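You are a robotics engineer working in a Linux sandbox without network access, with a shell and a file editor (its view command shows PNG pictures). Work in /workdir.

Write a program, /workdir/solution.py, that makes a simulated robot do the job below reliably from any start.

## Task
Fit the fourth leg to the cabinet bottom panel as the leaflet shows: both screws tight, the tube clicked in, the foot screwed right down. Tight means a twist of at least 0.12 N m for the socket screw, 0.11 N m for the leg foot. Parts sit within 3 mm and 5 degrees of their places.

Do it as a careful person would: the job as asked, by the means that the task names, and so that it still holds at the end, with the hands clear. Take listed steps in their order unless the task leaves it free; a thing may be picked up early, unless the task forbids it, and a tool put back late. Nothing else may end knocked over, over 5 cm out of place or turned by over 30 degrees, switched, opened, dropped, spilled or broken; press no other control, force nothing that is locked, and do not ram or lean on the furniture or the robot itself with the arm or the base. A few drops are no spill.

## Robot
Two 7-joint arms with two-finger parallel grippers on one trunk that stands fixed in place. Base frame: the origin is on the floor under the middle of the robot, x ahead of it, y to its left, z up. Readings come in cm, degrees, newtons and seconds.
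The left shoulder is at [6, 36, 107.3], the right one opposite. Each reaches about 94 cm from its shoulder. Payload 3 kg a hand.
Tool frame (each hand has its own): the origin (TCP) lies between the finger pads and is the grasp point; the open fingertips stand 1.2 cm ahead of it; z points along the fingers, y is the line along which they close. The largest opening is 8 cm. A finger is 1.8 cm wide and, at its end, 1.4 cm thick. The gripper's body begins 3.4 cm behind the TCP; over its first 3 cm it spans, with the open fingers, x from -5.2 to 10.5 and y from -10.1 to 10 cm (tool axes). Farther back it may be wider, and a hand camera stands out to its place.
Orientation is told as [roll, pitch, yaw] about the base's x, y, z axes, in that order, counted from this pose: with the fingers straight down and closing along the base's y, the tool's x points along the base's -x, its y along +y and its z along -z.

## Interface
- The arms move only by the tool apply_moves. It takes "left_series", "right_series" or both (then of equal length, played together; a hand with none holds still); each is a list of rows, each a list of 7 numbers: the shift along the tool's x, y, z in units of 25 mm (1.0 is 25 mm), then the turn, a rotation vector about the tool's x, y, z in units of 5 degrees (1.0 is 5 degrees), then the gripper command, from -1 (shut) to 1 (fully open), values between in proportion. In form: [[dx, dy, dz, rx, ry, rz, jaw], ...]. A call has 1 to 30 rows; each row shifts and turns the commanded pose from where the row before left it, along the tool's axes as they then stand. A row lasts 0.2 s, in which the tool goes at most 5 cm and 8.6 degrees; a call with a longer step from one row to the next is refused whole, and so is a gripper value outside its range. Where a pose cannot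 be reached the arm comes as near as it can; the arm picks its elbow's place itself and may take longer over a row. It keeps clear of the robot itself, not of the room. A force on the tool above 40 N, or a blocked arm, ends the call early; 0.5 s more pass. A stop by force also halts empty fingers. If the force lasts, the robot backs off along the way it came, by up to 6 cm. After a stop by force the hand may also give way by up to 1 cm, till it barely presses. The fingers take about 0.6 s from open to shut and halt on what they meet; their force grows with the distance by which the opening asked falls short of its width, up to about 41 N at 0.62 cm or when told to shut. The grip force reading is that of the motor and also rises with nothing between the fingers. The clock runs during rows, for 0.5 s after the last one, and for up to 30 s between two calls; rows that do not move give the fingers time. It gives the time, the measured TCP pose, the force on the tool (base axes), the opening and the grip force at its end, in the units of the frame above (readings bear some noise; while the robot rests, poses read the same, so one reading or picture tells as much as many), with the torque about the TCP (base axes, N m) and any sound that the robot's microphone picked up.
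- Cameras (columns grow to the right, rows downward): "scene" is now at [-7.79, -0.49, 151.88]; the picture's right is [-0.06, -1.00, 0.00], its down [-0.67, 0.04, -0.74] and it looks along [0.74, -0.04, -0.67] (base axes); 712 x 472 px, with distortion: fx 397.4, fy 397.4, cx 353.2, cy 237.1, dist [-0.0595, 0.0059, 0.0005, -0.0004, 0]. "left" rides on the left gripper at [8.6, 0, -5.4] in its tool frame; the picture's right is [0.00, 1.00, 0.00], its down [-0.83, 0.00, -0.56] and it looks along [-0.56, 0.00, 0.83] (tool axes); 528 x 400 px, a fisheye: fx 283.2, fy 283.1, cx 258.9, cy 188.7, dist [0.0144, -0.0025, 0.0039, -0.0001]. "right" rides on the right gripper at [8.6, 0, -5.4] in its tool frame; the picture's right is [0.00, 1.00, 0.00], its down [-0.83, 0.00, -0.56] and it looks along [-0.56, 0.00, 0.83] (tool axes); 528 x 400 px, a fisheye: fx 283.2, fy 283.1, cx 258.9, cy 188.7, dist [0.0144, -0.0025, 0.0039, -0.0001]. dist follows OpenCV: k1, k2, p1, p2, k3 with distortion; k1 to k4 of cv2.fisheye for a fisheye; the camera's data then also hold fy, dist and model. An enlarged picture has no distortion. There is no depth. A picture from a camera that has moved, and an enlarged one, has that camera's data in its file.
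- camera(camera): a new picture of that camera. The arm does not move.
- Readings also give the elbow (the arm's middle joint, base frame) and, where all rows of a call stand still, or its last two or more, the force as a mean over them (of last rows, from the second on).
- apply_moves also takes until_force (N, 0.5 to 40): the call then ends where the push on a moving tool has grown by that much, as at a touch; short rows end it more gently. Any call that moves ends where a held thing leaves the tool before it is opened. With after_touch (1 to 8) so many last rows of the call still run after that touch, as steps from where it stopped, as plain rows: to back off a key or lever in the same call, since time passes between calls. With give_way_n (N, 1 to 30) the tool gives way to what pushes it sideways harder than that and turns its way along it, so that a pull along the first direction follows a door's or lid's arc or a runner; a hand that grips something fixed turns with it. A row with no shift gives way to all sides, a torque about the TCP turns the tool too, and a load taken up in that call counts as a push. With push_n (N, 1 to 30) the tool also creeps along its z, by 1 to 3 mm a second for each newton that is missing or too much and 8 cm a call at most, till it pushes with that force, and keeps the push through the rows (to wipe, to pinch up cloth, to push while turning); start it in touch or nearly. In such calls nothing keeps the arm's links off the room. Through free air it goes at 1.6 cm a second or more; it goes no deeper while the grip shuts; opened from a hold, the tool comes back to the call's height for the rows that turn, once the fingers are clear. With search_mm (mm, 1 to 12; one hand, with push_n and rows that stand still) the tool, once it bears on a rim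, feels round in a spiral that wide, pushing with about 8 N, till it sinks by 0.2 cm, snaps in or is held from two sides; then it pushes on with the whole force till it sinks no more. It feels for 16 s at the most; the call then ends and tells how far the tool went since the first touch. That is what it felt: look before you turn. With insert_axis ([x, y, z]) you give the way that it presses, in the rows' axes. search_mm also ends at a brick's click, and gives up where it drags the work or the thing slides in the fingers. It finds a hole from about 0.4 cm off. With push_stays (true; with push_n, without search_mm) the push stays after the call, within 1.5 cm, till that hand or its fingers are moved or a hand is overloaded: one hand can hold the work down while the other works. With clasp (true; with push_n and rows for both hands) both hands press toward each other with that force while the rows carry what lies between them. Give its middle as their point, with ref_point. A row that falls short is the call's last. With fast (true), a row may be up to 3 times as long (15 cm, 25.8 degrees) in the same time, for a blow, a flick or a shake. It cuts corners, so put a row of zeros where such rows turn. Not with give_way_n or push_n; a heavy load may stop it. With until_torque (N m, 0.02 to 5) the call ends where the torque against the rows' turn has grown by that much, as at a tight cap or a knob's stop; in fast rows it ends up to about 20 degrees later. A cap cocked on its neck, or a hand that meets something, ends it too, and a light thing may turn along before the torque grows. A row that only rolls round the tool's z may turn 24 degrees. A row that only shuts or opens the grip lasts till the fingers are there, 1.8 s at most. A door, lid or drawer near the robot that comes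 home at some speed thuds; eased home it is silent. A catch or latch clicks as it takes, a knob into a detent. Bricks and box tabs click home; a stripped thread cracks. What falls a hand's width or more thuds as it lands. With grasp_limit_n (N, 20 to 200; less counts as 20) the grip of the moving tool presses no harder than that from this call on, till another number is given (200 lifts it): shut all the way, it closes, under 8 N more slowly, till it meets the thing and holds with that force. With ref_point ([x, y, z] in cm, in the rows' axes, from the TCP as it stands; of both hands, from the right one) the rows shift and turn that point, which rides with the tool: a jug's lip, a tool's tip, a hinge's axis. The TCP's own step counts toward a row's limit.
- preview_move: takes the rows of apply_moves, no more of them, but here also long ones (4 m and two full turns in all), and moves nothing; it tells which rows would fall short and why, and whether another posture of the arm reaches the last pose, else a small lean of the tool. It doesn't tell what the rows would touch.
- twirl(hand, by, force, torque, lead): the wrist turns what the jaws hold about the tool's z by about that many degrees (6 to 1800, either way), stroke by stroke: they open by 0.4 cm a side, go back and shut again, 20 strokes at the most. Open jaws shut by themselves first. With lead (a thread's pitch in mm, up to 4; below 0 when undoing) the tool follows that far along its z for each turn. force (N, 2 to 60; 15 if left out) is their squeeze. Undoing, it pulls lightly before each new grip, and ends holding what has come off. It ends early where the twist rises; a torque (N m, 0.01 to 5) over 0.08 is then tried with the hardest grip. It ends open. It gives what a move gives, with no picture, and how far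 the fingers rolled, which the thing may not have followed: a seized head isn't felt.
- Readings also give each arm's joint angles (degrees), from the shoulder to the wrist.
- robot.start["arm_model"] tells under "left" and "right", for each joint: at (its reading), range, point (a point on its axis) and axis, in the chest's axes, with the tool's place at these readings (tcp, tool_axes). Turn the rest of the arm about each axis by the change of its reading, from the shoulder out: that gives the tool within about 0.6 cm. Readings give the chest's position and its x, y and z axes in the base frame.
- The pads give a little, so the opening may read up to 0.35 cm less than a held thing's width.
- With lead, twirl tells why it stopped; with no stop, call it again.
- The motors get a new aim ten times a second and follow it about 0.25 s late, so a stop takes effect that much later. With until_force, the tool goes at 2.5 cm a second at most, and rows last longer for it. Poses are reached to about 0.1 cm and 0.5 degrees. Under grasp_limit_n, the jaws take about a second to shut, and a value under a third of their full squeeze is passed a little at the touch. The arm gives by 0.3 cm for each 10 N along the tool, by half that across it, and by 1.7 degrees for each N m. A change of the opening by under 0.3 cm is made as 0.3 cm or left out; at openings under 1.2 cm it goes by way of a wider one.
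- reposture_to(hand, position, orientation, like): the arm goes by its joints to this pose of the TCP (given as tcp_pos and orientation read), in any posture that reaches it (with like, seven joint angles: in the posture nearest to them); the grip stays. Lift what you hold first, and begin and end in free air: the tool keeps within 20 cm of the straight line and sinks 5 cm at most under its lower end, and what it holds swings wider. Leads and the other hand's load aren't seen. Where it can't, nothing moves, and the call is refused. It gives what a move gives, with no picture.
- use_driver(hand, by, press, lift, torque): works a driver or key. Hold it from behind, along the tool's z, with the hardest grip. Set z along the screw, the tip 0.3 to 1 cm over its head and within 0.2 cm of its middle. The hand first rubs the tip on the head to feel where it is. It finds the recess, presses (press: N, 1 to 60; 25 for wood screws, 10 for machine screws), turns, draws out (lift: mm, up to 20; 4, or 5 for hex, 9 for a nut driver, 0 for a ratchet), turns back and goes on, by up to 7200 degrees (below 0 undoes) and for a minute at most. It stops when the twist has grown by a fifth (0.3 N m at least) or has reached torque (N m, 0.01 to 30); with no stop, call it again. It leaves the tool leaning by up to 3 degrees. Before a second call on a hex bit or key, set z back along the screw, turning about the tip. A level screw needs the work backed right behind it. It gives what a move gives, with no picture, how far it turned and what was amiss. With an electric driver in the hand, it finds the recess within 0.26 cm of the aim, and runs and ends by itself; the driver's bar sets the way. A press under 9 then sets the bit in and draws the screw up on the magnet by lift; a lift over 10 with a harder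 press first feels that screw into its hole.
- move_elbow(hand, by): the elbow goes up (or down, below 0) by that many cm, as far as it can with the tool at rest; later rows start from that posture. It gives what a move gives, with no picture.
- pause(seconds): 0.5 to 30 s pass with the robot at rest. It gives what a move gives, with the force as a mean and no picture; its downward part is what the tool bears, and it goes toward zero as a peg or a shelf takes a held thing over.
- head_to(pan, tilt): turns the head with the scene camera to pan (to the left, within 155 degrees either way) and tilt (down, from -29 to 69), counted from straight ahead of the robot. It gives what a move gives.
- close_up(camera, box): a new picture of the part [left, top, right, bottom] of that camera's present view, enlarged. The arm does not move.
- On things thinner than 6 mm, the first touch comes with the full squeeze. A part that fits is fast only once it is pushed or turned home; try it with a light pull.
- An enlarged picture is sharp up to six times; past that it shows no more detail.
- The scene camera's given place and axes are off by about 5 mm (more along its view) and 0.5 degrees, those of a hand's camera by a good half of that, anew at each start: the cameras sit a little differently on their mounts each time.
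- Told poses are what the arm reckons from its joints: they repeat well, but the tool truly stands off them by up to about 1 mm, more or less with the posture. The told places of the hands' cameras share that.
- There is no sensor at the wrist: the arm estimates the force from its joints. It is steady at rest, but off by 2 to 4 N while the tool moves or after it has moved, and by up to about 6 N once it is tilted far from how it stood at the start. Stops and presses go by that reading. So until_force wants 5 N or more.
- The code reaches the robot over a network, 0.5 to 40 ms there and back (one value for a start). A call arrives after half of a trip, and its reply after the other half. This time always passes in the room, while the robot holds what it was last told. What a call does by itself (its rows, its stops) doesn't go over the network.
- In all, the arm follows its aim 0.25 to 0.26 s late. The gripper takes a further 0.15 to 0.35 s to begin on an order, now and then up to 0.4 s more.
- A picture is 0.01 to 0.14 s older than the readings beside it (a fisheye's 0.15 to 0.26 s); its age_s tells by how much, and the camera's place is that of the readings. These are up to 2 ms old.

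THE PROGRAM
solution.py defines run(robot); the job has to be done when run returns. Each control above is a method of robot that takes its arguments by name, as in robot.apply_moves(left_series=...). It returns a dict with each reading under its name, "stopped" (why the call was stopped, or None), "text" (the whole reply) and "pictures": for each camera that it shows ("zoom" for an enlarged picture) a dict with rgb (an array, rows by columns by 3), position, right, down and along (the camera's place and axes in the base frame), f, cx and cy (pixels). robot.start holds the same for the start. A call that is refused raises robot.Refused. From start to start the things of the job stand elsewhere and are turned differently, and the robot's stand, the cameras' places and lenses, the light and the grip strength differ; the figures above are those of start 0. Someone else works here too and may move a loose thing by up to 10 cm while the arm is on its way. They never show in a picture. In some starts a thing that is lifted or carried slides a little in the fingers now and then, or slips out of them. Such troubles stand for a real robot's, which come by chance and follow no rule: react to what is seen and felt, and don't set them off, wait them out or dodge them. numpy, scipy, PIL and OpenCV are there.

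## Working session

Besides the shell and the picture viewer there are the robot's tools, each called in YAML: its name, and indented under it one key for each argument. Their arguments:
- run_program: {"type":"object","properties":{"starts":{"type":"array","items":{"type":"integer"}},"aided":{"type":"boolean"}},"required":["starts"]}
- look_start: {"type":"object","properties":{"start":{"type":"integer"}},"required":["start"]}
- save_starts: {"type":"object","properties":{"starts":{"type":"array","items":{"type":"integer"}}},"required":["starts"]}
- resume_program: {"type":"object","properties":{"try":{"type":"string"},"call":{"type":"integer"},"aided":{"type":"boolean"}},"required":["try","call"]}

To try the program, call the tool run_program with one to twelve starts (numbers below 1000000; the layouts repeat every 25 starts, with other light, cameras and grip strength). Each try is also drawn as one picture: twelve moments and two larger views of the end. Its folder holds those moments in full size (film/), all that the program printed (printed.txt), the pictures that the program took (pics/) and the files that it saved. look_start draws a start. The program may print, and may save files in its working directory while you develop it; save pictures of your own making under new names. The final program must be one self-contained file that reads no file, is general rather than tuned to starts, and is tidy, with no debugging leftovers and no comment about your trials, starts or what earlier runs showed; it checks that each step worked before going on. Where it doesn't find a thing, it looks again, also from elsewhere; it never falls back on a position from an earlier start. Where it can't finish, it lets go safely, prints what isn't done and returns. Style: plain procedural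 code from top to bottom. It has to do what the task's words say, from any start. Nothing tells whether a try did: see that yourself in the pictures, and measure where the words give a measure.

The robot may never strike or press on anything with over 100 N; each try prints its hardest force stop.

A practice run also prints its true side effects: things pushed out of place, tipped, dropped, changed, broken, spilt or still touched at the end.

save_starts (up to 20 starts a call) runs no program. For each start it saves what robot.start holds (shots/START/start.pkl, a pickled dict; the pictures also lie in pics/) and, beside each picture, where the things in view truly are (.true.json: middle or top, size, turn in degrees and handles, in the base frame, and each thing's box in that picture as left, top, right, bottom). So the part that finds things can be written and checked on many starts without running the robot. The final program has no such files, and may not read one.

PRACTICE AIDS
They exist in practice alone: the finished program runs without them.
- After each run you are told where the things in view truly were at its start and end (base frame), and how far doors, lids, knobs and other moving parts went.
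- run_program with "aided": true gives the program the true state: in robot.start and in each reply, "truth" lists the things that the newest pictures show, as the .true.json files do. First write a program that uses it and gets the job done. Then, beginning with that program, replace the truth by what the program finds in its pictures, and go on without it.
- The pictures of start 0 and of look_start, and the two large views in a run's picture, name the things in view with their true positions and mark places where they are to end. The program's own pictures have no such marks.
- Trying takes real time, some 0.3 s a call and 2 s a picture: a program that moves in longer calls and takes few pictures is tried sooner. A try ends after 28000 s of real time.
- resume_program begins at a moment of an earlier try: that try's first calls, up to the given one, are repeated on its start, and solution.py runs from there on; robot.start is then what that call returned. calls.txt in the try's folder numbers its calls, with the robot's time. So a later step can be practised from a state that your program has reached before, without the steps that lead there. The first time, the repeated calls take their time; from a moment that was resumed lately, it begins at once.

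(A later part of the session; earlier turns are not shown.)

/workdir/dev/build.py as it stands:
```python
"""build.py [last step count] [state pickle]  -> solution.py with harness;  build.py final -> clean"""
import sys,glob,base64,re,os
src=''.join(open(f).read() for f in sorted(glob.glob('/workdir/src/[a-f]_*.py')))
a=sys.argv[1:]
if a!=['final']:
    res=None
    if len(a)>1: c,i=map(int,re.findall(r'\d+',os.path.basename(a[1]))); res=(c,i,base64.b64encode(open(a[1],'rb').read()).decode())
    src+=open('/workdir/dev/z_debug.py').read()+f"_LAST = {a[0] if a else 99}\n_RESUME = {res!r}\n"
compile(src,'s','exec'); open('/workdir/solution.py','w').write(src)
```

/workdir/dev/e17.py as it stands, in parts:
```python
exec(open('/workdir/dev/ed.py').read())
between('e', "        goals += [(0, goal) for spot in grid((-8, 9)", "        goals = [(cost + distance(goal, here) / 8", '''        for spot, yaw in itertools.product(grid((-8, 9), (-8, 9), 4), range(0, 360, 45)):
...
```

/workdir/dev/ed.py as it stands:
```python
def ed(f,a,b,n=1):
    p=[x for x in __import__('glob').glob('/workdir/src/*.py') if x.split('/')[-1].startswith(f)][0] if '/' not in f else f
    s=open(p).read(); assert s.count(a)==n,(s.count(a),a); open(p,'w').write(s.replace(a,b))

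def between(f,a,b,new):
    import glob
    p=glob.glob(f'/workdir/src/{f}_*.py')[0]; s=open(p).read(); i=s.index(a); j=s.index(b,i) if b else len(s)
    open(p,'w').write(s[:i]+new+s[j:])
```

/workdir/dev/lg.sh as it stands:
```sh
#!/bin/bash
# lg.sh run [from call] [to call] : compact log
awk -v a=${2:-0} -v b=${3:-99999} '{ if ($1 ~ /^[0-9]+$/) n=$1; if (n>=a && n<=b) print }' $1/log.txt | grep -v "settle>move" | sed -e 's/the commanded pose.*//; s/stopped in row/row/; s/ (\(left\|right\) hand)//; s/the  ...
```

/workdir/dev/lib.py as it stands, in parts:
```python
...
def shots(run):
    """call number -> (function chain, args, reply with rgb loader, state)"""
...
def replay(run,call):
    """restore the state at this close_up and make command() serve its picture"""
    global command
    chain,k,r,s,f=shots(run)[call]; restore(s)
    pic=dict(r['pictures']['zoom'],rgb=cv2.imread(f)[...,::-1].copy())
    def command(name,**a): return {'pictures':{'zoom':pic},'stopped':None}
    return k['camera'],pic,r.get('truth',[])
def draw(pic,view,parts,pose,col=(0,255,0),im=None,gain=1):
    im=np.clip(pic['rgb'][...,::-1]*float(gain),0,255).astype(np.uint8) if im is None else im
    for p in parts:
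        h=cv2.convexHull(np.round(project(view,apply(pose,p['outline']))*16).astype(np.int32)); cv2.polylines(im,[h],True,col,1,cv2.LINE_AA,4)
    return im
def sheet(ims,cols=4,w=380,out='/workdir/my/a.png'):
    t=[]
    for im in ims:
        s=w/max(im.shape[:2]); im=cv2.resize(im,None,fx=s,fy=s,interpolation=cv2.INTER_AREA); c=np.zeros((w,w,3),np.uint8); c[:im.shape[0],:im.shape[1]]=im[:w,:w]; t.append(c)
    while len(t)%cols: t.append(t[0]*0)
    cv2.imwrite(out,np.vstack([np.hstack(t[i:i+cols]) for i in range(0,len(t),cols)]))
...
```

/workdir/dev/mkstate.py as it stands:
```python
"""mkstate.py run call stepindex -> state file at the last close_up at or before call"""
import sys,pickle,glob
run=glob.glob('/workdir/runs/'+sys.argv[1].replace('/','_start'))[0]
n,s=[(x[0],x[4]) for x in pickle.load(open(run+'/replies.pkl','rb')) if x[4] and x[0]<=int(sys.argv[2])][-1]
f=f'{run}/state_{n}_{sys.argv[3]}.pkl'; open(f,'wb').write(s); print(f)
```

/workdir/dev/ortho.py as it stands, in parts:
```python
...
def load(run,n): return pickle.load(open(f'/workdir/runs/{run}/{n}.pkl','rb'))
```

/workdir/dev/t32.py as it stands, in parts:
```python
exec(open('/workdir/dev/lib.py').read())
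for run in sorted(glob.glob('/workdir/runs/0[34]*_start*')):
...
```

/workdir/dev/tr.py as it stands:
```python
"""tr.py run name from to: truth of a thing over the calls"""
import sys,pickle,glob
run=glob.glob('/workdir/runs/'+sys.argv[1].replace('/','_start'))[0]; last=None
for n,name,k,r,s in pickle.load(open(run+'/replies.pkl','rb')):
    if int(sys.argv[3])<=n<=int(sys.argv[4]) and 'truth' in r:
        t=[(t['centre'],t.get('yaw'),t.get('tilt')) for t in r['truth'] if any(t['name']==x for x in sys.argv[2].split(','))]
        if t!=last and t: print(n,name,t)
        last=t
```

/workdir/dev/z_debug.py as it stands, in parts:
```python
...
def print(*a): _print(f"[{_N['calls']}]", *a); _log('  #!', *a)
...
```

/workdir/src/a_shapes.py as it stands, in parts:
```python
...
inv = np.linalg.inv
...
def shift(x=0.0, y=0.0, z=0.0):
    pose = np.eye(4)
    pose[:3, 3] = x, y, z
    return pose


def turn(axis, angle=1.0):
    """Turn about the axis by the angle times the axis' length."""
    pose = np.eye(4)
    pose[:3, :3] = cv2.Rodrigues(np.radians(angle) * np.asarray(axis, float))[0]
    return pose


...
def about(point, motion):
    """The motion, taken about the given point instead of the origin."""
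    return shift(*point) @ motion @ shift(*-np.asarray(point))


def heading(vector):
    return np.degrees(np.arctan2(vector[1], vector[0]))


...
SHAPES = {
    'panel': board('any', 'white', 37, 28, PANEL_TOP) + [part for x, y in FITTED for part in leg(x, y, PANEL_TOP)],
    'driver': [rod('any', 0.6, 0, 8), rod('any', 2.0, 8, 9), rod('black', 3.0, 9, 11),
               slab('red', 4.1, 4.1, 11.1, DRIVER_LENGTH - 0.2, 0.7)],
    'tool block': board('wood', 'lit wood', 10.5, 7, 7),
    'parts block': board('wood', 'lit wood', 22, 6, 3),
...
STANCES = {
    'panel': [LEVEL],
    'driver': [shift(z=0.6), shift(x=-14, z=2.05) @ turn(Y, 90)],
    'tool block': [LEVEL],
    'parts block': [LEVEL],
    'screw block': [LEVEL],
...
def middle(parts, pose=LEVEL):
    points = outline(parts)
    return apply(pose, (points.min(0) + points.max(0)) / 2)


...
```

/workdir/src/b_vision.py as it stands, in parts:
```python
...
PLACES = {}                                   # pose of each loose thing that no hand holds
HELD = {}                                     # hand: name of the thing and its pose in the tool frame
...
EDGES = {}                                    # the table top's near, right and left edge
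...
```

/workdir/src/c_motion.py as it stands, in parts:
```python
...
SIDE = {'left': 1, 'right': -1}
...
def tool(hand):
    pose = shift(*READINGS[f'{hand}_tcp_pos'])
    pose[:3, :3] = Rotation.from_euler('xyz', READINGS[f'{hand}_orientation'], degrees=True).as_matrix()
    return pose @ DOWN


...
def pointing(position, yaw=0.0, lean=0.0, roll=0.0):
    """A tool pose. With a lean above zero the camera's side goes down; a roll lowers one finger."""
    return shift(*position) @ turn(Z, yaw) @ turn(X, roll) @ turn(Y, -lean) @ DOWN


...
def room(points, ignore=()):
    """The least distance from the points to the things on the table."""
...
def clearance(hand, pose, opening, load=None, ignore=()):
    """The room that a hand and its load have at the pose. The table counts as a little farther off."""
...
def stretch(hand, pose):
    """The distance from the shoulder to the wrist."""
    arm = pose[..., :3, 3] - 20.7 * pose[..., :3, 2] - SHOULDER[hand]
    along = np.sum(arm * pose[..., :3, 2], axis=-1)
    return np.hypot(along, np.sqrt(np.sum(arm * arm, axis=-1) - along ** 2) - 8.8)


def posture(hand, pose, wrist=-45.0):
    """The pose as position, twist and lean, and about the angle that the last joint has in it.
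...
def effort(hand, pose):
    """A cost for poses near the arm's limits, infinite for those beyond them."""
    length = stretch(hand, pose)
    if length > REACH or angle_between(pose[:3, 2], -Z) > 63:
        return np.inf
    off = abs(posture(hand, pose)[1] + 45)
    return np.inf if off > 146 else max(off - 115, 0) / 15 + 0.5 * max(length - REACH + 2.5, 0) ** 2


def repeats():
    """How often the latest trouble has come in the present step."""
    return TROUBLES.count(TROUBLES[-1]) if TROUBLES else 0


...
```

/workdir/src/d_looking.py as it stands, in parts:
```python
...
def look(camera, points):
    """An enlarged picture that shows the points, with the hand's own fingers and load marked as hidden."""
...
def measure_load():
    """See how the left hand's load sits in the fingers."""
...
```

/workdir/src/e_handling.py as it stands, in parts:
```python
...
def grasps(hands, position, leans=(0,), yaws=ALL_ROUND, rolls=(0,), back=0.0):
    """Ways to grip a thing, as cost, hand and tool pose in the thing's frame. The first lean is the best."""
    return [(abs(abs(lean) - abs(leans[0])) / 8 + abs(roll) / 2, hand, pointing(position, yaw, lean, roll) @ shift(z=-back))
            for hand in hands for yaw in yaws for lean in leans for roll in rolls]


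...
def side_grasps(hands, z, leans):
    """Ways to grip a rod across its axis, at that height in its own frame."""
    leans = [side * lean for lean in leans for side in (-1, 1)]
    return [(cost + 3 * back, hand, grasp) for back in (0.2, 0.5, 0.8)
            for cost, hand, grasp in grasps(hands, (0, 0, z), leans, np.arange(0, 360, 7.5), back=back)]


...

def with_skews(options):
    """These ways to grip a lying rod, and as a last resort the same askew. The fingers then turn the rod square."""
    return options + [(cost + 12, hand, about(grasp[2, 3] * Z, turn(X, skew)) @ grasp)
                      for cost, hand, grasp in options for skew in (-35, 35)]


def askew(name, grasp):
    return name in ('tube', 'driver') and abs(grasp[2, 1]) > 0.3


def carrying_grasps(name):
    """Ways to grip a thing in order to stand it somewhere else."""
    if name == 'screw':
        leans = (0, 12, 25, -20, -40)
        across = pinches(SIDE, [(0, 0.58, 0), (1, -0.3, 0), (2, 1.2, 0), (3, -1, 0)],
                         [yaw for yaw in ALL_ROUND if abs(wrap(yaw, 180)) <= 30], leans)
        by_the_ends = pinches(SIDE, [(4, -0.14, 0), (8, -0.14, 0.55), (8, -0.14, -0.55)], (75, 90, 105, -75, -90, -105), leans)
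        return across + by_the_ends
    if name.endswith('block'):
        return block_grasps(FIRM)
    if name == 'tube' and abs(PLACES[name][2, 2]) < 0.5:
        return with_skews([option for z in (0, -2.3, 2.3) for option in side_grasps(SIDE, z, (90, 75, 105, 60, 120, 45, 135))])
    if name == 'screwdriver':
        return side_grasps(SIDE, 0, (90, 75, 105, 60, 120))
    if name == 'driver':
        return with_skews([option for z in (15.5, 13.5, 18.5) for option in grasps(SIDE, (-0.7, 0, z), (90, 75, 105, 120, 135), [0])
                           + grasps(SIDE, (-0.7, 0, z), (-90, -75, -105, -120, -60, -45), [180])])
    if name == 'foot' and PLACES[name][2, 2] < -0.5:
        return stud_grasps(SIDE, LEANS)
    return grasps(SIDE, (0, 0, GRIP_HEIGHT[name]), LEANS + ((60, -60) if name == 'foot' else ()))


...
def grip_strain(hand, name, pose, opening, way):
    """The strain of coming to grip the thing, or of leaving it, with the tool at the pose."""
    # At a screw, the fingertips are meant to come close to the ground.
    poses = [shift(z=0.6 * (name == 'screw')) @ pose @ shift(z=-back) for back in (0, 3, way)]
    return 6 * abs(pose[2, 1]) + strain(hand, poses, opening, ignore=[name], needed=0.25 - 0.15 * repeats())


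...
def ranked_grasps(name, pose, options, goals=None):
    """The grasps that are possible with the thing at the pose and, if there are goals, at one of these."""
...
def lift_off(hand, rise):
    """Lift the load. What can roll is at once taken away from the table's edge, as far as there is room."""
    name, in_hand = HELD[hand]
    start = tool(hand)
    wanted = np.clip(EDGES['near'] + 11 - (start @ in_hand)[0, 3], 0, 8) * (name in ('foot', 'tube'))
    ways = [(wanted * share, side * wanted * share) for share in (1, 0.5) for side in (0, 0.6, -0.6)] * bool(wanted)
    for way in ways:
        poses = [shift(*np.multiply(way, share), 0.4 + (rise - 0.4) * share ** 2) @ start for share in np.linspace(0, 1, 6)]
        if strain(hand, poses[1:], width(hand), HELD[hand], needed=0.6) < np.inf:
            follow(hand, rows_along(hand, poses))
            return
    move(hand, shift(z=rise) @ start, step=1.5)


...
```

```bash
cd /workdir; W=190 dev/lg.sh runs/046_start150 285 291; python3 - <<'EOF'
import pickle
R=pickle.load(open('/workdir/runs/046_start150/replies.pkl','rb'))
for n,name,k,r,s in R:
    if 285<n<291 and name=='preview_move': print(n,{a:b for a,b in r.items() if 'short' in a or 'reach' in a or 'post' in a or 'lean' in a})
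EOF
```

```text
285 t405 fetch_tube>face_tube>look close_up
 # tube end 0.646
 # tube end 0.839
287 t435 lift>take>travel R [ 86.48 -47.35 83.17] [ 7 41 -116] F[ 1 -2 2] w8.0 j[-23 74 58 67]
288 t436 lift>take>travel R [ 86.39 -47.53 83.17] [ 10 44 -130] F[ 2 -1 0] w8.0 j[-20 84 43 67]
290 t437 take>sight>look close_up
 # seen tube err [ 0.12 -0.08 0. ] tilt 90.0/90 yaw 89.6
 #! Trouble: no hand can move the tube
291 t444 recover>move R [ 86.33 -47.56 88.12] [ 11 45 -130] F[ 2 -2 1] w8.0 j[-21 82 44 70]
286 {'every row is in reach': ''}
```

```bash
cd /workdir; cat > dev/t33.py <<'EOF'
exec(open('/workdir/dev/lib.py').read())
run='046/150'; name='tube'
sh=shots(run); c=[n for n in sh if n>290][0]
replay(run,c); P=PLACES[name]; print(name,middle(SHAPES[name],P),P[:3,2],P[:3,0])
leans = (90, 75, 105, 60, 120, 45, 135, 52,128,37,143)
for z in (0,-1.2,-2.3,1.2,2.3):
  for skew in (-55,-45,-35,35,45,55):
    opts=[(c,h,about([0,0,g[2,3]],turn(X,skew))@g) for c,h,g in side_grasps(['right'],z,leans)]
    g=list(itertools.islice(ranked_grasps(name,P,opts),3))
    if g: print(z,skew,[(round(c,1),round(stretch(h,P@gr),1),(P@gr)[:3,2], round((P@gr)[2,1],2)) for c,(h,gr) in g])
for lean in (20,30,40,50):
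    p=pointing(P[:3,3],heading(P[:3,2])-90,0)
    for l in (lean,-lean):
        q=pointing(P[:3,3]+0.3*Z,heading(P[:3,2])-90,l); print(l,round(stretch('right',q),1),grip_strain('right',name,q,8,10))
EOF
python3 dev/t33.py
```

```text
tube [ 93.02 -40.98  75.7 ] [0.21 0.98 0.  ] [ 0.  0. -1.]
-2.3 35 [(np.float64(15.5), np.float64(71.0), array([ 0.64,  0.48, -0.6 ]), np.float64(0.13))]
-2.3 45 [(np.float64(13.6), np.float64(70.7), array([ 0.67,  0.43, -0.6 ]), np.float64(0.0)), (np.float64(14.3), np.float64(70.6), array([ 0.67,  0.43, -0.6 ]), np.float64(0.0)), (np.float64(15.0), np.float64(70.6), array([ 0.67,  0.43, -0.6 ]), np.float64(0.0))]
20 73.4 inf
-20 86.3 inf
30 71.5 inf
-30 90.2 inf
40 70.4 inf
-40 94.1 inf
50 70.1 inf
-50 97.8 inf
```

```bash
cd /workdir; python3 - <<'EOF'
exec(open('/workdir/dev/ed.py').read())
ed('e', "for skew in (-35, 35)]", "for skew in (-42, 42)]")
ed('e', '''What can roll is at once taken away from the table's edge, as far as there is room."""''', '''What can roll is at once taken away from the table's edge or far side, as far as there is room."""''')
ed('e', """    wanted = np.clip(EDGES['near'] + 11 - (start @ in_hand)[0, 3], 0, 8) * (name in ('foot', 'tube'))
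""", """    x = (start @ in_hand)[0, 3]
    wanted = np.clip(np.clip(x, EDGES['near'] + 11, 81) - x, -8, 8) * (name in ('foot', 'tube'))
""")
EOF
python3 dev/build.py 9 runs/044_start150/state_279_8.pkl
```

```text
(no output)
```

resume_program:
  try: "044_start150"
  call: 279
  aided: true

```text
start 150: the program ran to its end; ended at 550 s after 38 calls; force stops 0; side effects: none; picture: runs/047_start150/film.png
truly, at the start (base frame, cm): cabinet bottom panel middle [84.4, 20.9, 80.1], turned -82.0 degrees; leg socket middle [64.5, -19.5, 77.8], turned -91.0 degrees; socket screw middle [73.1, -15.9, 77.2], turned 121.0 degrees; socket screw middle [75.7, -20.2, 77.2], turned 121.0 degrees; leg tube middle [88.7, -39.9, 75.7], turned 27.0 degrees; leg foot middle [64.4, -39.0, 75.9], turned -167.0 degrees; cross screwdriver middle [63.6, 10.7, 75.5], turned -87.0 degrees; leg parts block middle [64.5, -25.5, 75.5], turned -91.0 degrees; electric cross screwdriver middle [89.4, -24.0, 89.9], turned -90.0 degrees; screw block middle [74.4, -18.1, 75.5], turned -59.0 degrees; way bar (green end pushed in: it drives in; red: o middle [88.9, -24.0, 84.8], slid to 0.5 (shut -0.5, open 0.5); electric cross screwdriver shaft middle [89.5, -24.0, 79.5], turned to 0.0 degrees (shut 0.0, open 360.0); tool block middle [89.5, -24.0, 77.5], turned -90.0 degrees
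truly, at the end (base frame, cm): cabinet bottom panel middle [81.8, 21.8, 80.1], turned -81.0 degrees; leg socket middle [74.9, 8.5, 76.7], turned -81.0 degrees; leg tube middle [92.9, -40.9, 75.7], turned -12.0 degrees; leg foot middle [64.4, -39.0, 75.9], turned -167.0 degrees
truly, parts that move: way bar (green end pushed in: it drives in; red: o slides from -5 (shut) to 5 (open) mm: 5 at the start, 5 to 5 on the way, 5 at the end; electric cross screwdriver shaft turns from 0 (shut) to 360 (open) degrees: 0 at the start, -4317.1 to 0 on the way, -4317.1 at the end
[285] Trouble: no hand can move the tube
[295] Trouble: no hand can move the tube
[305] Trouble: no hand can move the tube
[315] Trouble: no hand can move the tube
[317] Not done: click the tube in
```

```bash
cd /workdir; python3 - <<'EOF'
exec(open('/workdir/dev/ed.py').read())
between('e', "def with_skews", "def askew", '''def skewed_grasps(stance, spots):
    """Ways to grip a rod that lies in this stance askew and from afar, as a last resort. The fingers then turn it square."""
    yaws = [way + side * skew for way in (0, 180) for side in (-1, 1) for skew in (25, 35, 45)]
    return [(cost + 12 + 8 * abs(grasp[0, 1]), hand, inv(stance) @ grasp) for spot in spots
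            for cost, hand, grasp in grasps(SIDE, spot, (-38, -45, -52, -59), yaws, back=0.5)]


''')
ed('e', """        return with_skews([option for z in (0, -2.3, 2.3) for option in side_grasps(SIDE, z, (90, 75, 105, 60, 120, 45, 135))])""",
"""        square = [option for z in (0, -2.3, 2.3) for option in side_grasps(SIDE, z, (90, 75, 105, 60, 120, 45, 135))]
        return square + skewed_grasps(STANCES[name][0], [(x, 0, 1.8) for x in (0, -1.2, 1.2, -2.3, 2.3)])""")
between('e', "        return with_skews([option for z in (15.5", "    if name == 'foot' and PLACES", """        square = [option for z in (15.5, 13.5, 18.5) for option in grasps(SIDE, (-0.7, 0, z), (90, 75, 105, 120, 135), [0])
                  + grasps(SIDE, (-0.7, 0, z), (-90, -75, -105, -120, -60, -45), [180])]
        return square + skewed_grasps(STANCES[name][1], [(x, 0, 2.5) for x in (1.5, 0, 4)])
""")
EOF
cat > dev/t33.py <<'EOF'
exec(open('/workdir/dev/lib.py').read())
import time
for run,lo,name in (('046/150',290,'tube'),('047/150',280,'tube'),('042/144',245,'driver')):
  sh=shots(run)
  for c in [n for n in sh if n>lo][:3]:
    replay(run,c)
    if name not in PLACES: continue
    P=PLACES[name]; t=time.time()
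    g=list(itertools.islice(ranked_grasps(name,P,carrying_grasps(name)),3))
    print(name,middle(SHAPES[name],P),P[:3,2],'%.1fs'%(time.time()-t),[(round(float(c),1),round(float(stretch(h,P@gr)),1),(P@gr)[:3,2], round(float(gr[2,1]),2)) for c,(h,gr) in g])
EOF
python3 dev/t33.py
```

```text
tube [ 93.02 -40.98  75.7 ] [0.21 0.98 0.  ] 1.3s []
tube [ 93.02 -40.98  75.7 ] [0.21 0.98 0.  ] 1.3s []
tube [ 92.95 -40.74  75.7 ] [0.22 0.98 0.  ] 1.4s []
tube [ 92.98 -40.59  75.7 ] [0.23 0.97 0.  ] 1.4s []
tube [ 92.9 -40.7  75.7] [0.21 0.98 0.  ] 1.3s []
tube [ 92.9 -40.7  75.7] [0.21 0.98 0.  ] 1.4s []
driver [87.61 15.11 76.05] [0.23 0.97 0.  ] 0.1s []
```

```bash
cd /workdir; cat > dev/t34.py <<'EOF'
exec(open('/workdir/dev/lib.py').read())
run='046/150'; name='tube'
sh=shots(run); c=[n for n in sh if n>290][0]
replay(run,c); P=PLACES[name]
print({n:middle(SHAPES[n],p) for n,p in PLACES.items()})
rows=[]
for cost,h,g in skewed_grasps(STANCES[name][0], [(x, 0, 1.8) for x in (0, -1.2, 1.2, -2.3, 2.3)]):
    if h=='right':
        q=P@g; s=stretch(h,q)
        if s<71.8: rows.append((round(s,1),q[:3,3],q[:3,2],round(posture(h,q)[1]),round(effort(h,q),1),[round(clearance(h,q@shift(z=-b),8,None,[name]),2) for b in (0,3,10)]))
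for r in sorted(rows,key=lambda r:r[0])[:25]: print(*r)
EOF
python3 dev/t34.py
```

```text
{'tool block': array([ 89.56, -24.27,  77.5 ]), 'parts block': array([ 64.3, -25.5,  75.5]), 'screwdriver': array([63.06, 11.02, 75.5 ]), 'foot': array([ 63.83, -38.09,  75.88]), 'panel': array([81.67, 21.9 , 80.11]), 'screw block': array([ 74.09, -18.17,  75.5 ]), 'driver': array([ 89.24, -23.98,  85.5 ]), 'tube': array([ 93.02, -40.98,  75.7 ])}
70.2 [ 92.4  -42.39  76.06] [ 0.72  0.46 -0.52] 97 3.3 [np.float64(-1.34), 3.0, 3.0]
70.2 [ 92.17 -43.46  76.06] [ 0.72  0.46 -0.52] 96 3.1 [np.float64(-1.34), 3.0, 3.0]
70.3 [ 92.66 -41.21  76.06] [ 0.72  0.46 -0.52] 99 3.6 [np.float64(-1.34), 3.0, 3.0]
70.4 [ 92.19 -43.44  76.11] [ 0.66  0.42 -0.62] 101 inf [3.0, 3.0, 3.0]
70.5 [ 92.43 -42.37  76.11] [ 0.66  0.42 -0.62] 103 inf [3.0, 3.0, 3.0]
70.5 [ 92.91 -40.04  76.06] [ 0.72  0.46 -0.52] 100 3.9 [np.float64(-1.34), 3.0, 3.0]
70.6 [ 92.69 -41.2   76.11] [ 0.66  0.42 -0.62] 104 inf [3.0, 3.0, 3.0]
70.6 [ 93.15 -38.97  76.06] [ 0.72  0.46 -0.52] 102 inf [np.float64(-1.34), 3.0, 3.0]
70.7 [ 92.94 -40.02  76.11] [ 0.66  0.42 -0.62] 106 inf [np.float64(2.68), 3.0, 3.0]
70.8 [ 92.46 -42.35  76.15] [ 0.6   0.38 -0.71] 109 inf [3.0, 3.0, 3.0]
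70.8 [ 92.23 -43.42  76.15] [ 0.6   0.38 -0.71] 107 inf [3.0, 3.0, 3.0]
70.8 [ 93.18 -38.95  76.11] [ 0.66  0.42 -0.62] 107 inf [np.float64(1.6), 3.0, 3.0]
70.9 [ 92.72 -41.17  76.15] [ 0.6   0.38 -0.71] 110 inf [3.0, 3.0, 3.0]
71.1 [ 92.98 -40.    76.15] [ 0.6   0.38 -0.71] 111 inf [np.float64(2.4), 3.0, 3.0]
71.2 [ 93.21 -38.93  76.15] [ 0.6   0.38 -0.71] 113 inf [np.float64(1.33), np.float64(2.88), 3.0]
71.4 [ 92.5  -42.32  76.19] [ 0.52  0.33 -0.79] 114 inf [np.float64(2.74), 3.0, 3.0]
71.4 [ 92.27 -43.4   76.19] [ 0.52  0.33 -0.79] 113 inf [np.float64(2.98), 3.0, 3.0]
71.5 [ 92.76 -41.15  76.19] [ 0.52  0.33 -0.79] 116 inf [np.float64(2.49), 3.0, 3.0]
71.5 [ 92.45 -42.45  76.06] [ 0.63  0.58 -0.52] 79 inf [np.float64(-1.34), 3.0, 3.0]
71.5 [ 92.21 -43.52  76.06] [ 0.63  0.58 -0.52] 78 inf [np.float64(-1.34), 3.0, 3.0]
71.6 [ 92.7  -41.27  76.06] [ 0.63  0.58 -0.52] 80 inf [np.float64(-1.34), 3.0, 3.0]
71.6 [ 92.96 -40.1   76.06] [ 0.63  0.58 -0.52] 82 inf [np.float64(-1.34), 3.0, 3.0]
71.6 [ 92.24 -43.5   76.11] [ 0.58  0.53 -0.62] 84 inf [np.float64(2.87), 3.0, 3.0]
71.7 [ 92.73 -41.25  76.11] [ 0.58  0.53 -0.62] 87 inf [np.float64(2.38), 3.0, 3.0]
71.7 [ 92.47 -42.42  76.11] [ 0.58  0.53 -0.62] 85 inf [np.float64(2.64), 3.0, 3.0]
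```

```bash
cd /workdir; python3 - <<'EOF'
exec(open('/workdir/dev/ed.py').read())
ed('c', "return np.inf if off > 146 else", "return np.inf if off > 146 + 10 * repeats() else")
ed('c', '''    """A cost for poses near the arm's limits, infinite for those beyond them."""''', '''    """A cost for poses near the arm's limits, infinite for those beyond them. After trouble, the wrist may go farther."""''')
ed('e', "(-38, -45, -52, -59), yaws", "(-38, -45, -52), yaws")
EOF
python3 dev/build.py 9 runs/044_start150/state_279_8.pkl
```

```text
(no output)
```

resume_program:
  try: "044_start150"
  call: 279
  aided: true

```text
start 150: the program ran to its end; ended at 562 s after 79 calls; force stops 0; side effects: none; picture: runs/048_start150/film.png
truly, at the start (base frame, cm): cabinet bottom panel middle [84.4, 20.9, 80.1], turned -82.0 degrees; leg socket middle [64.5, -19.5, 77.8], turned -91.0 degrees; socket screw middle [73.1, -15.9, 77.2], turned 121.0 degrees; socket screw middle [75.7, -20.2, 77.2], turned 121.0 degrees; leg tube middle [88.7, -39.9, 75.7], turned 27.0 degrees; leg foot middle [64.4, -39.0, 75.9], turned -167.0 degrees; cross screwdriver middle [63.6, 10.7, 75.5], turned -87.0 degrees; leg parts block middle [64.5, -25.5, 75.5], turned -91.0 degrees; electric cross screwdriver middle [89.4, -24.0, 89.9], turned -90.0 degrees; screw block middle [74.4, -18.1, 75.5], turned -59.0 degrees; way bar (green end pushed in: it drives in; red: o middle [88.9, -24.0, 84.8], slid to 0.5 (shut -0.5, open 0.5); electric cross screwdriver shaft middle [89.5, -24.0, 79.5], turned to 0.0 degrees (shut 0.0, open 360.0); tool block middle [89.5, -24.0, 77.5], turned -90.0 degrees
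truly, at the end (base frame, cm): cabinet bottom panel middle [81.8, 21.8, 80.1], turned -81.0 degrees; leg socket middle [74.9, 8.5, 76.7], turned -81.0 degrees; leg tube middle [74.9, 8.5, 80.2], turned -17.0 degrees; leg foot middle [64.4, -39.0, 75.9], turned -167.0 degrees
truly, parts that move: way bar (green end pushed in: it drives in; red: o slides from -5 (shut) to 5 (open) mm: 5 at the start, 5 to 5 on the way, 5 at the end; electric cross screwdriver shaft turns from 0 (shut) to 360 (open) degrees: 0 at the start, -4317.1 to 0 on the way, -4317.1 at the end
[285] Trouble: no hand can move the tube
[358] The leg is fitted.
```

```bash
cd /workdir; S=$(python3 dev/mkstate.py 044/156 172 4); echo $S; python3 dev/build.py 5 $S
```

```text
/workdir/runs/044_start156/state_172_4.pkl
```

resume_program:
  try: "044_start156"
  call: 172
  aided: true

```text
start 156: the program ran to its end; ended at 672 s after 445 calls; force stops 0; side effects: none; picture: runs/049_start156/film.png
truly, at the start (base frame, cm): cabinet bottom panel middle [82.6, 27.8, 80.1], turned -93.0 degrees; leg socket middle [67.7, -5.8, 77.8], turned -86.0 degrees; socket screw middle [78.1, 0.7, 77.2], turned 78.0 degrees; socket screw middle [77.1, -4.2, 77.2], turned 78.0 degrees; leg tube middle [81.3, -19.5, 75.7], turned -110.0 degrees; leg foot middle [60.0, -18.1, 76.0], turned -94.0 degrees; leg parts block middle [68.1, -11.8, 75.5], turned -86.0 degrees; cross screwdriver middle [60.8, 42.8, 75.5], turned -101.0 degrees; screw block middle [77.6, -1.7, 75.5], turned -102.0 degrees; electric cross screwdriver middle [89.4, -9.0, 89.9], turned -90.0 degrees; way bar (green end pushed in: it drives in; red: o middle [88.9, -9.0, 84.8], slid to 0.5 (shut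 -0.5, open 0.5); electric cross screwdriver shaft middle [89.5, -9.0, 79.5], turned to 0.0 degrees (shut 0.0, open 360.0); tool block middle [89.5, -9.0, 77.5], turned -90.0 degrees
truly, at the end (base frame, cm): cabinet bottom panel middle [82.7, 27.6, 80.1], turned -93.0 degrees; leg socket middle [73.1, 16.1, 76.7], turned -93.0 degrees; socket screw middle [73.3, 19.4, 76.9], turned 89.0 degrees; socket screw middle [72.9, 12.8, 76.9], turned -66.0 degrees; leg tube middle [81.3, -19.5, 75.7], turned -110.0 degrees; leg foot middle [60.0, -18.1, 76.0], turned -94.0 degrees; cross screwdriver middle [60.8, 42.8, 75.5], turned -101.0 degrees
truly, parts that move: way bar (green end pushed in: it drives in; red: o slides from -5 (shut) to 5 (open) mm: 5 at the start, 5 to 5 on the way, 5 at the end; electric cross screwdriver shaft turns from 0 (shut) to 360 (open) degrees: 0 at the start, 0 to 0 on the way, 0 at the end
[224] Trouble: the screw does not show in the fingers as it should
[367] Trouble: the left hand cannot take the fallen screw
[544] Trouble: the screw does not go in
[617] The leg is fitted.
```

```bash
cd /workdir; python3 dev/build.py 11 runs/044_start155/state_357_9.pkl; W=150 dev/lg.sh runs/049_start156 172 260 | head -70
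```

```text
174 t190 take_screw>take>travel L [61.07 5.43 89.09] [ 0 0 -102] F[1 1 1] w3.1 j[ 47 -35 50 -51]
176 t192 sight_screw>sight>look close_up
 # seen parts block err [0.1 0.07 0. ] tilt 0.0/0 yaw 0.3
 # seen screw block err [0.07 0.02 0. ] tilt 0.0/0 yaw 0.5
178 t195 find_fallen_screw>go_to_any>travel L [82.42 28.55 93.86] [ 0 0 -105] F[1 0 2] w3.1 j[ 38 -33 73 -87]
180 t196 stand_fallen_screw>find_fallen_screw>look close_up
 # outline share 0.00
 # outline share 0.00
 # outline share 0.40
 # outline share 0.57
 # spot 0.24 [97.19 23.78 74.24] 92 screw err [16.85 -1.59 -2.48] tilt 80.0/180 yaw -80.6 [([73.3, 19.6, 76.9], 0), ([80.3, 26.4, 76.9], 180)]
182 t199 confirm_screw>go_to_any>travel L [87.61 24.82 85.06] [ 0 30 180] F[0 0 1] w3.1 j[ 37 -64 31 -137]
184 t200 confirm_screw>sight_fallen_screw>look close_up
 # spot 0 [([73.3, 19.6, 76.9], 0), ([80.3, 26.4, 76.9], 180)]
186 t202 find_fallen_screw>go_to_any>travel L [82.07 29.53 93.95] [ 0 0 -165] F[1 1 3] w3.1 j[ 47 -40 73 -144]
188 t203 stand_fallen_screw>find_fallen_screw>look close_up
 # outline share 0.00
 # outline share 0.00
 # outline share 0.00
 # outline share 0.00
 # outline share 0.00
 # outline share 0.00
 # outline share 0.21
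 # outline share 0.10
 # outline share 0.17
 # outline share 0.13
 # outline share 0.36
 # outline share 0.26
 # outline share 0.16
 # outline share 0.12
 # spot 0.05 [94.28 38.3 76.14] 89 screw err [14. 12.93 -0.58] tilt 80.0/180 yaw -83.9 [([73.3, 19.6, 76.9], 0), ([80.3, 26.4, 76.9], 180)]
190 t204 find_fallen_screw>go_to_any>travel L [82.53 30.25 94. ] [ 0 0 -165] F[0 1 1] w3.1 j[ 46 -40 75 -145]
192 t205 stand_fallen_screw>find_fallen_screw>look close_up
 # outline share 0.00
 # outline share 0.00
 # outline share 0.00
 # outline share 0.00
 # outline share 0.00
 # outline share 0.00
 # outline share 0.00
 # outline share 0.00
 # outline share 0.00
 # outline share 0.00
 # outline share 0.00
 # outline share 0.00
 # outline share 0.00
 # outline share 0.00
 # outline share 0.00
 # outline share 0.00
 # outline share 0.17
 # outline share 0.10
 # outline share 0.16
 # outline share 0.13
 # outline share 0.34
 # outline share 0.22
 # outline share 0.13
 # outline share 0.23
 # spot 0.03 [94.24 37.79 76.14] 89 screw err [13.97 12.42 -0.58] tilt 80.0/180 yaw -84.3 [([73.3, 19.6, 76.9], 0), ([80.3, 26.4, 76.9], 180)]
194 t208 find_fallen_screw>go_to_any>travel L [60.47 3. 93.84] [ 0 0 -165] F[1 0 4] w3.1 j[ 58 -39 59 -110]
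196 t209 stand_fallen_screw>find_fallen_screw>look close_up
 # outline share 0.00
 # outline share 0.00
 # outline share 0.33
 # outline share 0.00
 # outline share 0.29
 # outline share 0.36
 # outline share 0.33
 # outline share 0.31
 # outline share 0.47
 # outline share 0.65
```

resume_program:
  try: "044_start155"
  call: 357
  aided: true

```text
start 155: the program ran to its end; ended at 818 s after 250 calls; force stops 2, the hardest at 40 N; side effects: none; picture: runs/050_start155/film.png
truly, at the start (base frame, cm): cabinet bottom panel middle [83.3, 30.8, 80.1], turned -93.0 degrees; leg socket middle [68.1, -5.9, 77.8], turned -98.0 degrees; socket screw middle [76.9, -4.9, 77.2], turned 116.0 degrees; socket screw middle [79.0, -9.4, 77.2], turned 116.0 degrees; leg tube middle [80.1, -23.0, 75.7], turned 156.0 degrees; leg foot middle [67.6, -26.8, 76.0], turned 48.0 degrees; cross screwdriver middle [62.7, 31.5, 75.5], turned -95.0 degrees; leg parts block middle [67.3, -11.9, 75.5], turned -98.0 degrees; electric cross screwdriver middle [89.4, -14.0, 89.9], turned -90.0 degrees; screw block middle [78.0, -7.2, 75.5], turned -64.0 degrees; way bar (green end pushed in: it drives in; red: o middle [88.9, -14.0, 84.8], slid to 0.5 (shut -0.5, open 0.5)
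truly, at the end (base frame, cm): cabinet bottom panel middle [83.4, 30.8, 80.1], turned -92.0 degrees; leg socket middle [73.9, 19.2, 76.7], turned -92.0 degrees; socket screw middle [73.8, 15.9, 75.7], turned 171.0 degrees; socket screw middle [74.1, 22.5, 75.7], turned 170.0 degrees; leg tube middle [73.9, 19.2, 80.2], turned -34.0 degrees; leg foot middle [66.4, 41.2, 75.8], turned -170.0 degrees; cross screwdriver middle [62.7, 31.5, 75.5], turned -95.0 degrees
truly, parts that move: way bar (green end pushed in: it drives in; red: o slides from -5 (shut) to 5 (open) mm: 5 at the start, 5 to 5 on the way, 5 at the end
[410] Trouble: the foot does not go in
[428] Trouble: the foot does not go in
[453] Trouble: the foot slipped out of the left hand
[516] Trouble: the foot does not go in
[534] Trouble: the foot does not go in
[537] Trouble: the foot slipped out of the left hand
[573] Trouble: the foot slipped out of the left hand
[581] Trouble: no hand can move the foot
[589] Trouble: no hand can move the foot
[597] Trouble: no hand can move the foot
[605] Trouble: no hand can move the foot
[607] Not done: stand the foot on its thread; screw the foot down
```

```bash
cd /workdir; W=170 dev/lg.sh runs/050_start155 385 456 | grep -v "outline share"; python3 dev/tr.py 050/155 "leg foot" 390 460 | head -30
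```

```text
386 t522 take>sight>look close_up
 # seen foot err [-0.02 -0.06 0.05] tilt 0.0/0 yaw 19.1
388 t525 fetch>take>travel L [67.9 4.52 87.96] [ 0 0 -61] F[-2 1 0] w7.39 j[ 15 -12 51 -27]
390 t526 take>sight>look close_up
 # seen parts block err [-0.06 -0.02 0. ] tilt 0.0/0 yaw 0.1
 # seen screw block err [ 0.03 -0.16 0. ] tilt 0.0/0 yaw -0.1
 # seen foot err [0.01 0.04 0.05] tilt 0.0/0 yaw 19.1
392 t528 fetch>take>travel L [67.9 4.48 87.8 ] [ 0 0 -61] F[ 0 2 -1] w7.39 j[ 15 -12 50 -27]
395 t532 take>grip>move L [67.83 4.51 77.85] [ 0 0 -61] F[ 1 0 -1] w7.39 j[ 13 -14 42 -26]
396 t533 take>grip>set_opening L [67.82 4.46 77.83] [ 0 0 -61] F[-1 -1 -2] w5.08 j[ 13 -15 42 -25]
397 t535 take>lift_off>move L [67.81 4.48 81.78] [ 0 0 -61] F[1 0 0] w5.08 j[ 14 -14 45 -26]
399 t536 sight_seat>go_to_any>travel L [76.41 14.78 90.87] [ 0 0 -60] F[-1 0 0] w5.08 j[ 14 -11 59 -38]
401 t537 take_aim>sight_seat>look close_up
 # seat [73.97 19.23 75.91] -92.82 socket err [0.07 0.03 0.06] tilt 0.0/0 yaw -0.8
403 t540 show_load>go_to_any>travel L [81.68 31.92 81.76] [ 0 0 -30] F[ 0 2 -1] w5.08 j[ 5 -6 55 -24]
405 t541 measure_load>show_load>look close_up
 # load [-0.34 0.04 4.02] [ 0.05 -0. -1. ] foot err [ 0.19 -0.15 -0.11] tilt 3.0/0 yaw 21.6
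407 t543 lower_into>go_over>travel L [73.88 19.32 90.34] [ 0 3 -26] F[ 1 2 -2] w5.05 j[ 7 -6 57 -8]
409 t545 set_foot>lower_into>move L [73.89 19.16 88.19] [ 0 3 -26] F[1 2 1] w5.05 j[ 7 -6 56 -8] |stopped: row 7: TOUCH; 
410 t546 set_foot>lower_into>move L [73.85 19.16 88.72] [ 0 3 -26] F[ 1 -1 -2] w5.05 j[ 7 -6 57 -8]
 #! Trouble: the foot does not go in
411 t548 recover>move L [73.83 19.2 93.72] [ 0 3 -26] F[0 0 0] w5.05 j[ 7 -5 62 -9]
413 t549 sight_seat>go_to_any>travel L [78.25 16.73 91.03] [ 0 0 -30] F[ 0 3 -1] w5.05 j[ 8 -6 61 -12]
415 t550 take_aim>sight_seat>look close_up
 # seat [73.96 19.23 75.91] -92.80 socket err [0.06 0.03 0.06] tilt 0.0/0 yaw -0.8
417 t552 gauge_load>go_over>travel L [79.34 34.22 81.65] [ 0 3 -25] F[1 0 0] w5.05 j[ 4 -6 55 -21]
418 t555 take_aim>gauge_load>move L [79.25 34.28 80.29] [ 0 3 -25] F[ 1 3 -1] w5.05 j[ 4 -6 54 -21] |stopped: row 16: TOUCH; 
419 t556 take_aim>gauge_load>move L [79.32 34.2 81.88] [ 0 3 -25] F[-1 1 -1] w5.05 j[ 4 -6 56 -21]
421 t557 show_load>go_to_any>travel L [81.72 31.8 82.36] [ 0 0 -30] F[-1 1 -2] w5.05 j[ 6 -6 55 -24]
423 t558 measure_load>show_load>look close_up
 # load [-0.41 0.04 4.56] [ 0.07 0. -1. ] foot err [ 0.19 -0.08 -0.25] tilt 4.4/1 yaw 24.3
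425 t561 lower_into>go_over>travel L [73.89 19.29 90.9 ] [ 0 4 -26] F[-1 -1 1] w5.05 j[ 7 -6 60 -9]
427 t564 set_foot>lower_into>move L [73.94 19.17 88.18] [ 0 4 -26] F[2 1 2] w5.05 j[ 7 -6 57 -8] |stopped: row 11: TOUCH; 
428 t565 set_foot>lower_into>move L [73.86 19.2 89.22] [ 0 4 -26] F[ 0 1 -3] w5.05 j[ 7 -6 58 -8]
 #! Trouble: the foot does not go in
429 t566 recover>move L [73.84 19.1 94.23] [ 0 4 -26] F[ 0 0 -1] w5.05 j[ 7 -6 64 -9]
431 t569 survey>park>travel L [67.59 55.07 95.67] [ 0 4 -26] F[-1 0 -1] w5.05 j[ -1 -3 57 -41]
432 t569 recover>survey>look close_up
434 t581 set_down>go_over>travel L [67.99 56.95 80.62] [ 0 4 -123] F[-1 0 -2] w5.05 j[ 13 -20 34 -128]
435 t583 empty_hands>set_down>move L [67.94 56.93 78.4 ] [ 0 4 -124] F[-2 0 0] w5.05 j[ 13 -20 32 -129] |stopped: row 8: TOUCH; 
436 t584 set_down>release>set_opening L [67.94 56.93 78.39] [ 0 4 -124] F[-1 0 1] w7.45 j[ 13 -20 33 -129]
437 t586 set_down>release>move L [67.76 56.57 84.39] [ 0 4 -124] F[ 2 0 -2] w7.45 j[ 15 -18 38 -130]
439 t586 inspect>go_to_any>travel L [67.93 56.84 88.02] [ 0 0 -120] F[-1 0 -2] w7.45 j[ 18 -13 46 -131]
441 t588 inspect>sight>look close_up
 # seen foot err [0.04 0.07 0.05] tilt 0.0/0 yaw 29.6
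443 t589 fetch>take>travel L [68.13 57.17 87.91] [ 0 0 -114] F[ 1 2 -2] w7.45 j[ 16 -12 46 -126]
445 t590 take>sight>look close_up
 # seen foot err [0.03 0.09 0.05] tilt 0.0/0 yaw 40.4
447 t591 fetch>take>travel L [68.15 57.2 87.9 ] [ 0 0 -118] F[0 1 0] w7.45 j[ 17 -13 46 -129]
449 t594 take>grip>move L [68.14 57.19 77.97] [ 0 0 -118] F[-1 2 2] w7.45 j[ 14 -16 37 -127]
450 t596 take>grip>set_opening L [68.14 57.2 77.97] [ 0 0 -118] F[-1 2 2] w5.08 j[ 14 -16 37 -127]
451 t597 take>lift_off>move L [68.16 57.21 81.88] [ 0 0 -118] F[-1 1 -2] w5.08 j[ 16 -15 41 -128]
453 t599 sight_seat>go_to_any>travel L [68.5 51.1 90.78] [ 0 0 -119] F[ 0 3 -2] w1.97 j[ 20 -12 48 -124] |stopped: row 5: the held thing left the tool; 
 #! Trouble: the foot slipped out of the left hand
454 t600 recover>move L [68.43 51.09 95.84] [ 0 0 -118] F[ 0 2 -1] w0.0 j[ 21 -10 53 -126]
456 t603 survey>park>travel L [ 40.16 55.1 103.93] [ 0 0 -110] F[0 0 0] w0.0 j[ 13 6 56 -145]
390 close_up [([67.9, 4.5, 76.0], 40.0, 0)]
396 apply_moves [([67.8, 4.5, 76.1], 40.0, 0)]
397 apply_moves [([67.8, 4.5, 80.0], 40.0, 0)]
399 apply_moves [([76.4, 14.8, 89.0], 41.0, 1)]
400 pause [([76.4, 14.9, 89.0], 41.0, 1)]
403 apply_moves [([81.7, 32.0, 80.0], 71.0, 0)]
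407 apply_moves [([73.8, 19.4, 88.0], 74.0, 2)]
408 apply_moves [([73.7, 19.2, 86.3], 74.0, 3)]
409 apply_moves [([73.8, 19.2, 85.9], 74.0, 3)]
410 apply_moves [([73.7, 19.2, 86.4], 74.0, 3)]
411 apply_moves [([73.7, 19.2, 91.4], 74.0, 3)]
413 apply_moves [([78.3, 16.7, 88.7], 70.0, 1)]
414 pause [([78.3, 16.7, 88.7], 70.0, 0)]
417 apply_moves [([79.2, 34.3, 79.3], 74.0, 2)]
418 apply_moves [([79.2, 34.3, 78.0], 74.0, 2)]
419 apply_moves [([79.2, 34.3, 79.6], 74.0, 3)]
420 preview_move [([79.2, 34.2, 79.7], 74.0, 3)]
421 apply_moves [([81.8, 31.8, 80.1], 69.0, 1)]
425 apply_moves [([73.8, 19.4, 88.6], 73.0, 4)]
426 apply_moves [([73.7, 19.2, 86.9], 73.0, 4)]
427 apply_moves [([73.8, 19.3, 85.9], 73.0, 4)]
428 apply_moves [([73.7, 19.3, 86.9], 73.0, 4)]
429 apply_moves [([73.7, 19.2, 91.9], 73.0, 4)]
431 apply_moves [([67.4, 55.1, 93.3], 73.0, 4)]
432 close_up [([67.4, 55.1, 93.4], 73.0, 4)]
433 preview_move [([67.5, 55.1, 93.4], 73.0, 4)]
434 apply_moves [([68.0, 57.1, 78.3], -24.0, 4)]
435 apply_moves [([68.0, 57.0, 76.1], -24.0, 3)]
436 apply_moves [([68.1, 57.1, 76.0], -24.0, 0)]
450 apply_moves [([68.0, 57.1, 76.1], -24.0, 0)]
```

```bash
cd /workdir; cat > dev/t35.py <<'EOF'
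exec(open('/workdir/dev/lib.py').read())
ims=[]
for c in (405,423):
    cam,pic,truth=replay('050/155',c)
    name,in_hand=HELD['left']; here=tool('left')
    go_to_any=lambda *a,**k: None
    print(in_hand[:3,3],in_hand[:3,2],[(t['centre'],t['tilt']) for t in truth if t['name']=='leg foot'], here[:3,3])
    measure_load()
    v=look(cam,np.array([[70,0,74.]]))
    im=draw(pic,v,SHAPES[name],here@in_hand,(0,0,255),gain=1.3); im=draw(pic,v,SHAPES[name],here@HELD['left'][1],im=im)
    ims.append(im); print(HELD['left'][1][:3,3],HELD['left'][1][:3,2])
sheet(ims,2,600)
EOF
python3 dev/t35.py
```

```text
[ 0.  -0.   3.9] [-0.  0. -1.] [([81.7, 32.0, 80.0], 0)] [81.68 31.92 81.86]
[-0.34  0.04  4.02] [ 0.05 -0.   -1.  ]
[-0.36  0.04  4.37] [ 0.05 -0.   -1.  ] [([81.8, 31.8, 80.1], 1)] [81.72 31.82 82.36]
[-0.41  0.04  4.56] [ 0.07  0.   -1.  ]
```

View /workdir/my/a.png

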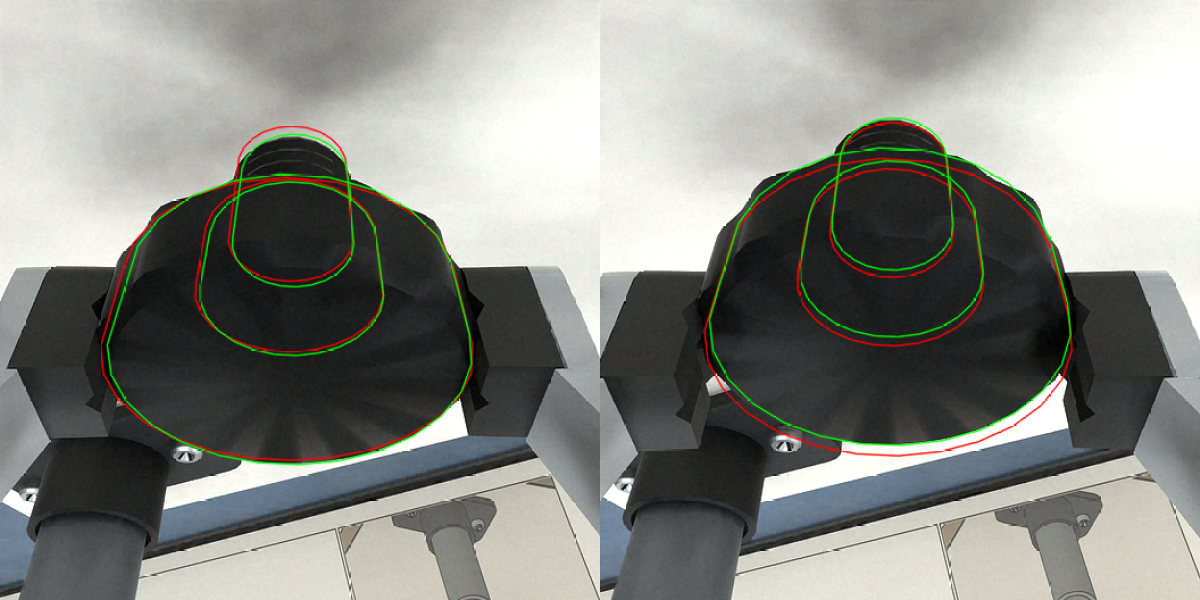

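```bash
cd /workdir; grep -h "# load.*foot err" runs/04[0-4]_*/log.txt | sed 's/  */ /g' | cut -c1-110 | head -60
```

```text
 # load [-0.33 0. 4.1 ] [ 0.09 0. -1. ] foot err [-0.21 -0.08 -0.22] tilt 5.1/0 yaw -18.3
 # load [-0.08 0.03 4.71] [ 0.04 -0. -1. ] foot err [ 0.01 0.03 -0.06] tilt 2.3/0 yaw -29.2
 # load [-0.29 -0.01 3.96] [ 0.04 0. -1. ] foot err [-0.04 -0.09 -0.06] tilt 2.4/0 yaw 45.6
 # load [-0.08 0.02 4.39] [ 0.03 -0. -1. ] foot err [-0.06 0.13 -0.08] tilt 1.8/0 yaw 16.9
 # load [-0.56 0.11 3.94] [ 0.1 -0.01 -1. ] foot err [-0.16 -0.27 -0.23] tilt 5.5/3 yaw 71.9
 # load [-0.05 0.01 3.98] [ 0.02 -0. -1. ] foot err [0.03 0.08 0. ] tilt 1.0/0 yaw -8.5
 # load [-0.48 -0.02 4.08] [ 0.06 0. -1. ] foot err [ 0.13 -0.14 -0.21] tilt 3.6/0 yaw -43.6
 # load [-0.17 0.01 4.03] [ 0.03 -0. -1. ] foot err [ 0.03 -0.03 -0.04] tilt 1.7/0 yaw 19.2
 # load [-0.28 -0.03 3.91] [ 0.04 0. -1. ] foot err [ 0.04 0. -0.18] tilt 2.3/0 yaw -67.3
 # load [-0.27 0.01 4.07] [ 0.04 -0. -1. ] foot err [ 0.08 0.06 -0.16] tilt 2.3/0 yaw 49.8
 # load [-0.14 -0. 3.97] [ 0.03 -0. -1. ] foot err [ 0.03 0.09 -0.09] tilt 1.7/0 yaw 10.4
 # load [-0.39 -0.03 4.15] [ 0.07 0.01 -1. ] foot err [ 0.15 -0.02 -0.23] tilt 3.7/0 yaw 29.9
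 # load [-0.08 -0. 3.94] [ 0.04 0. -1. ] foot err [ 0.05 -0.14 -0.11] tilt 2.7/0 yaw 12.0
```

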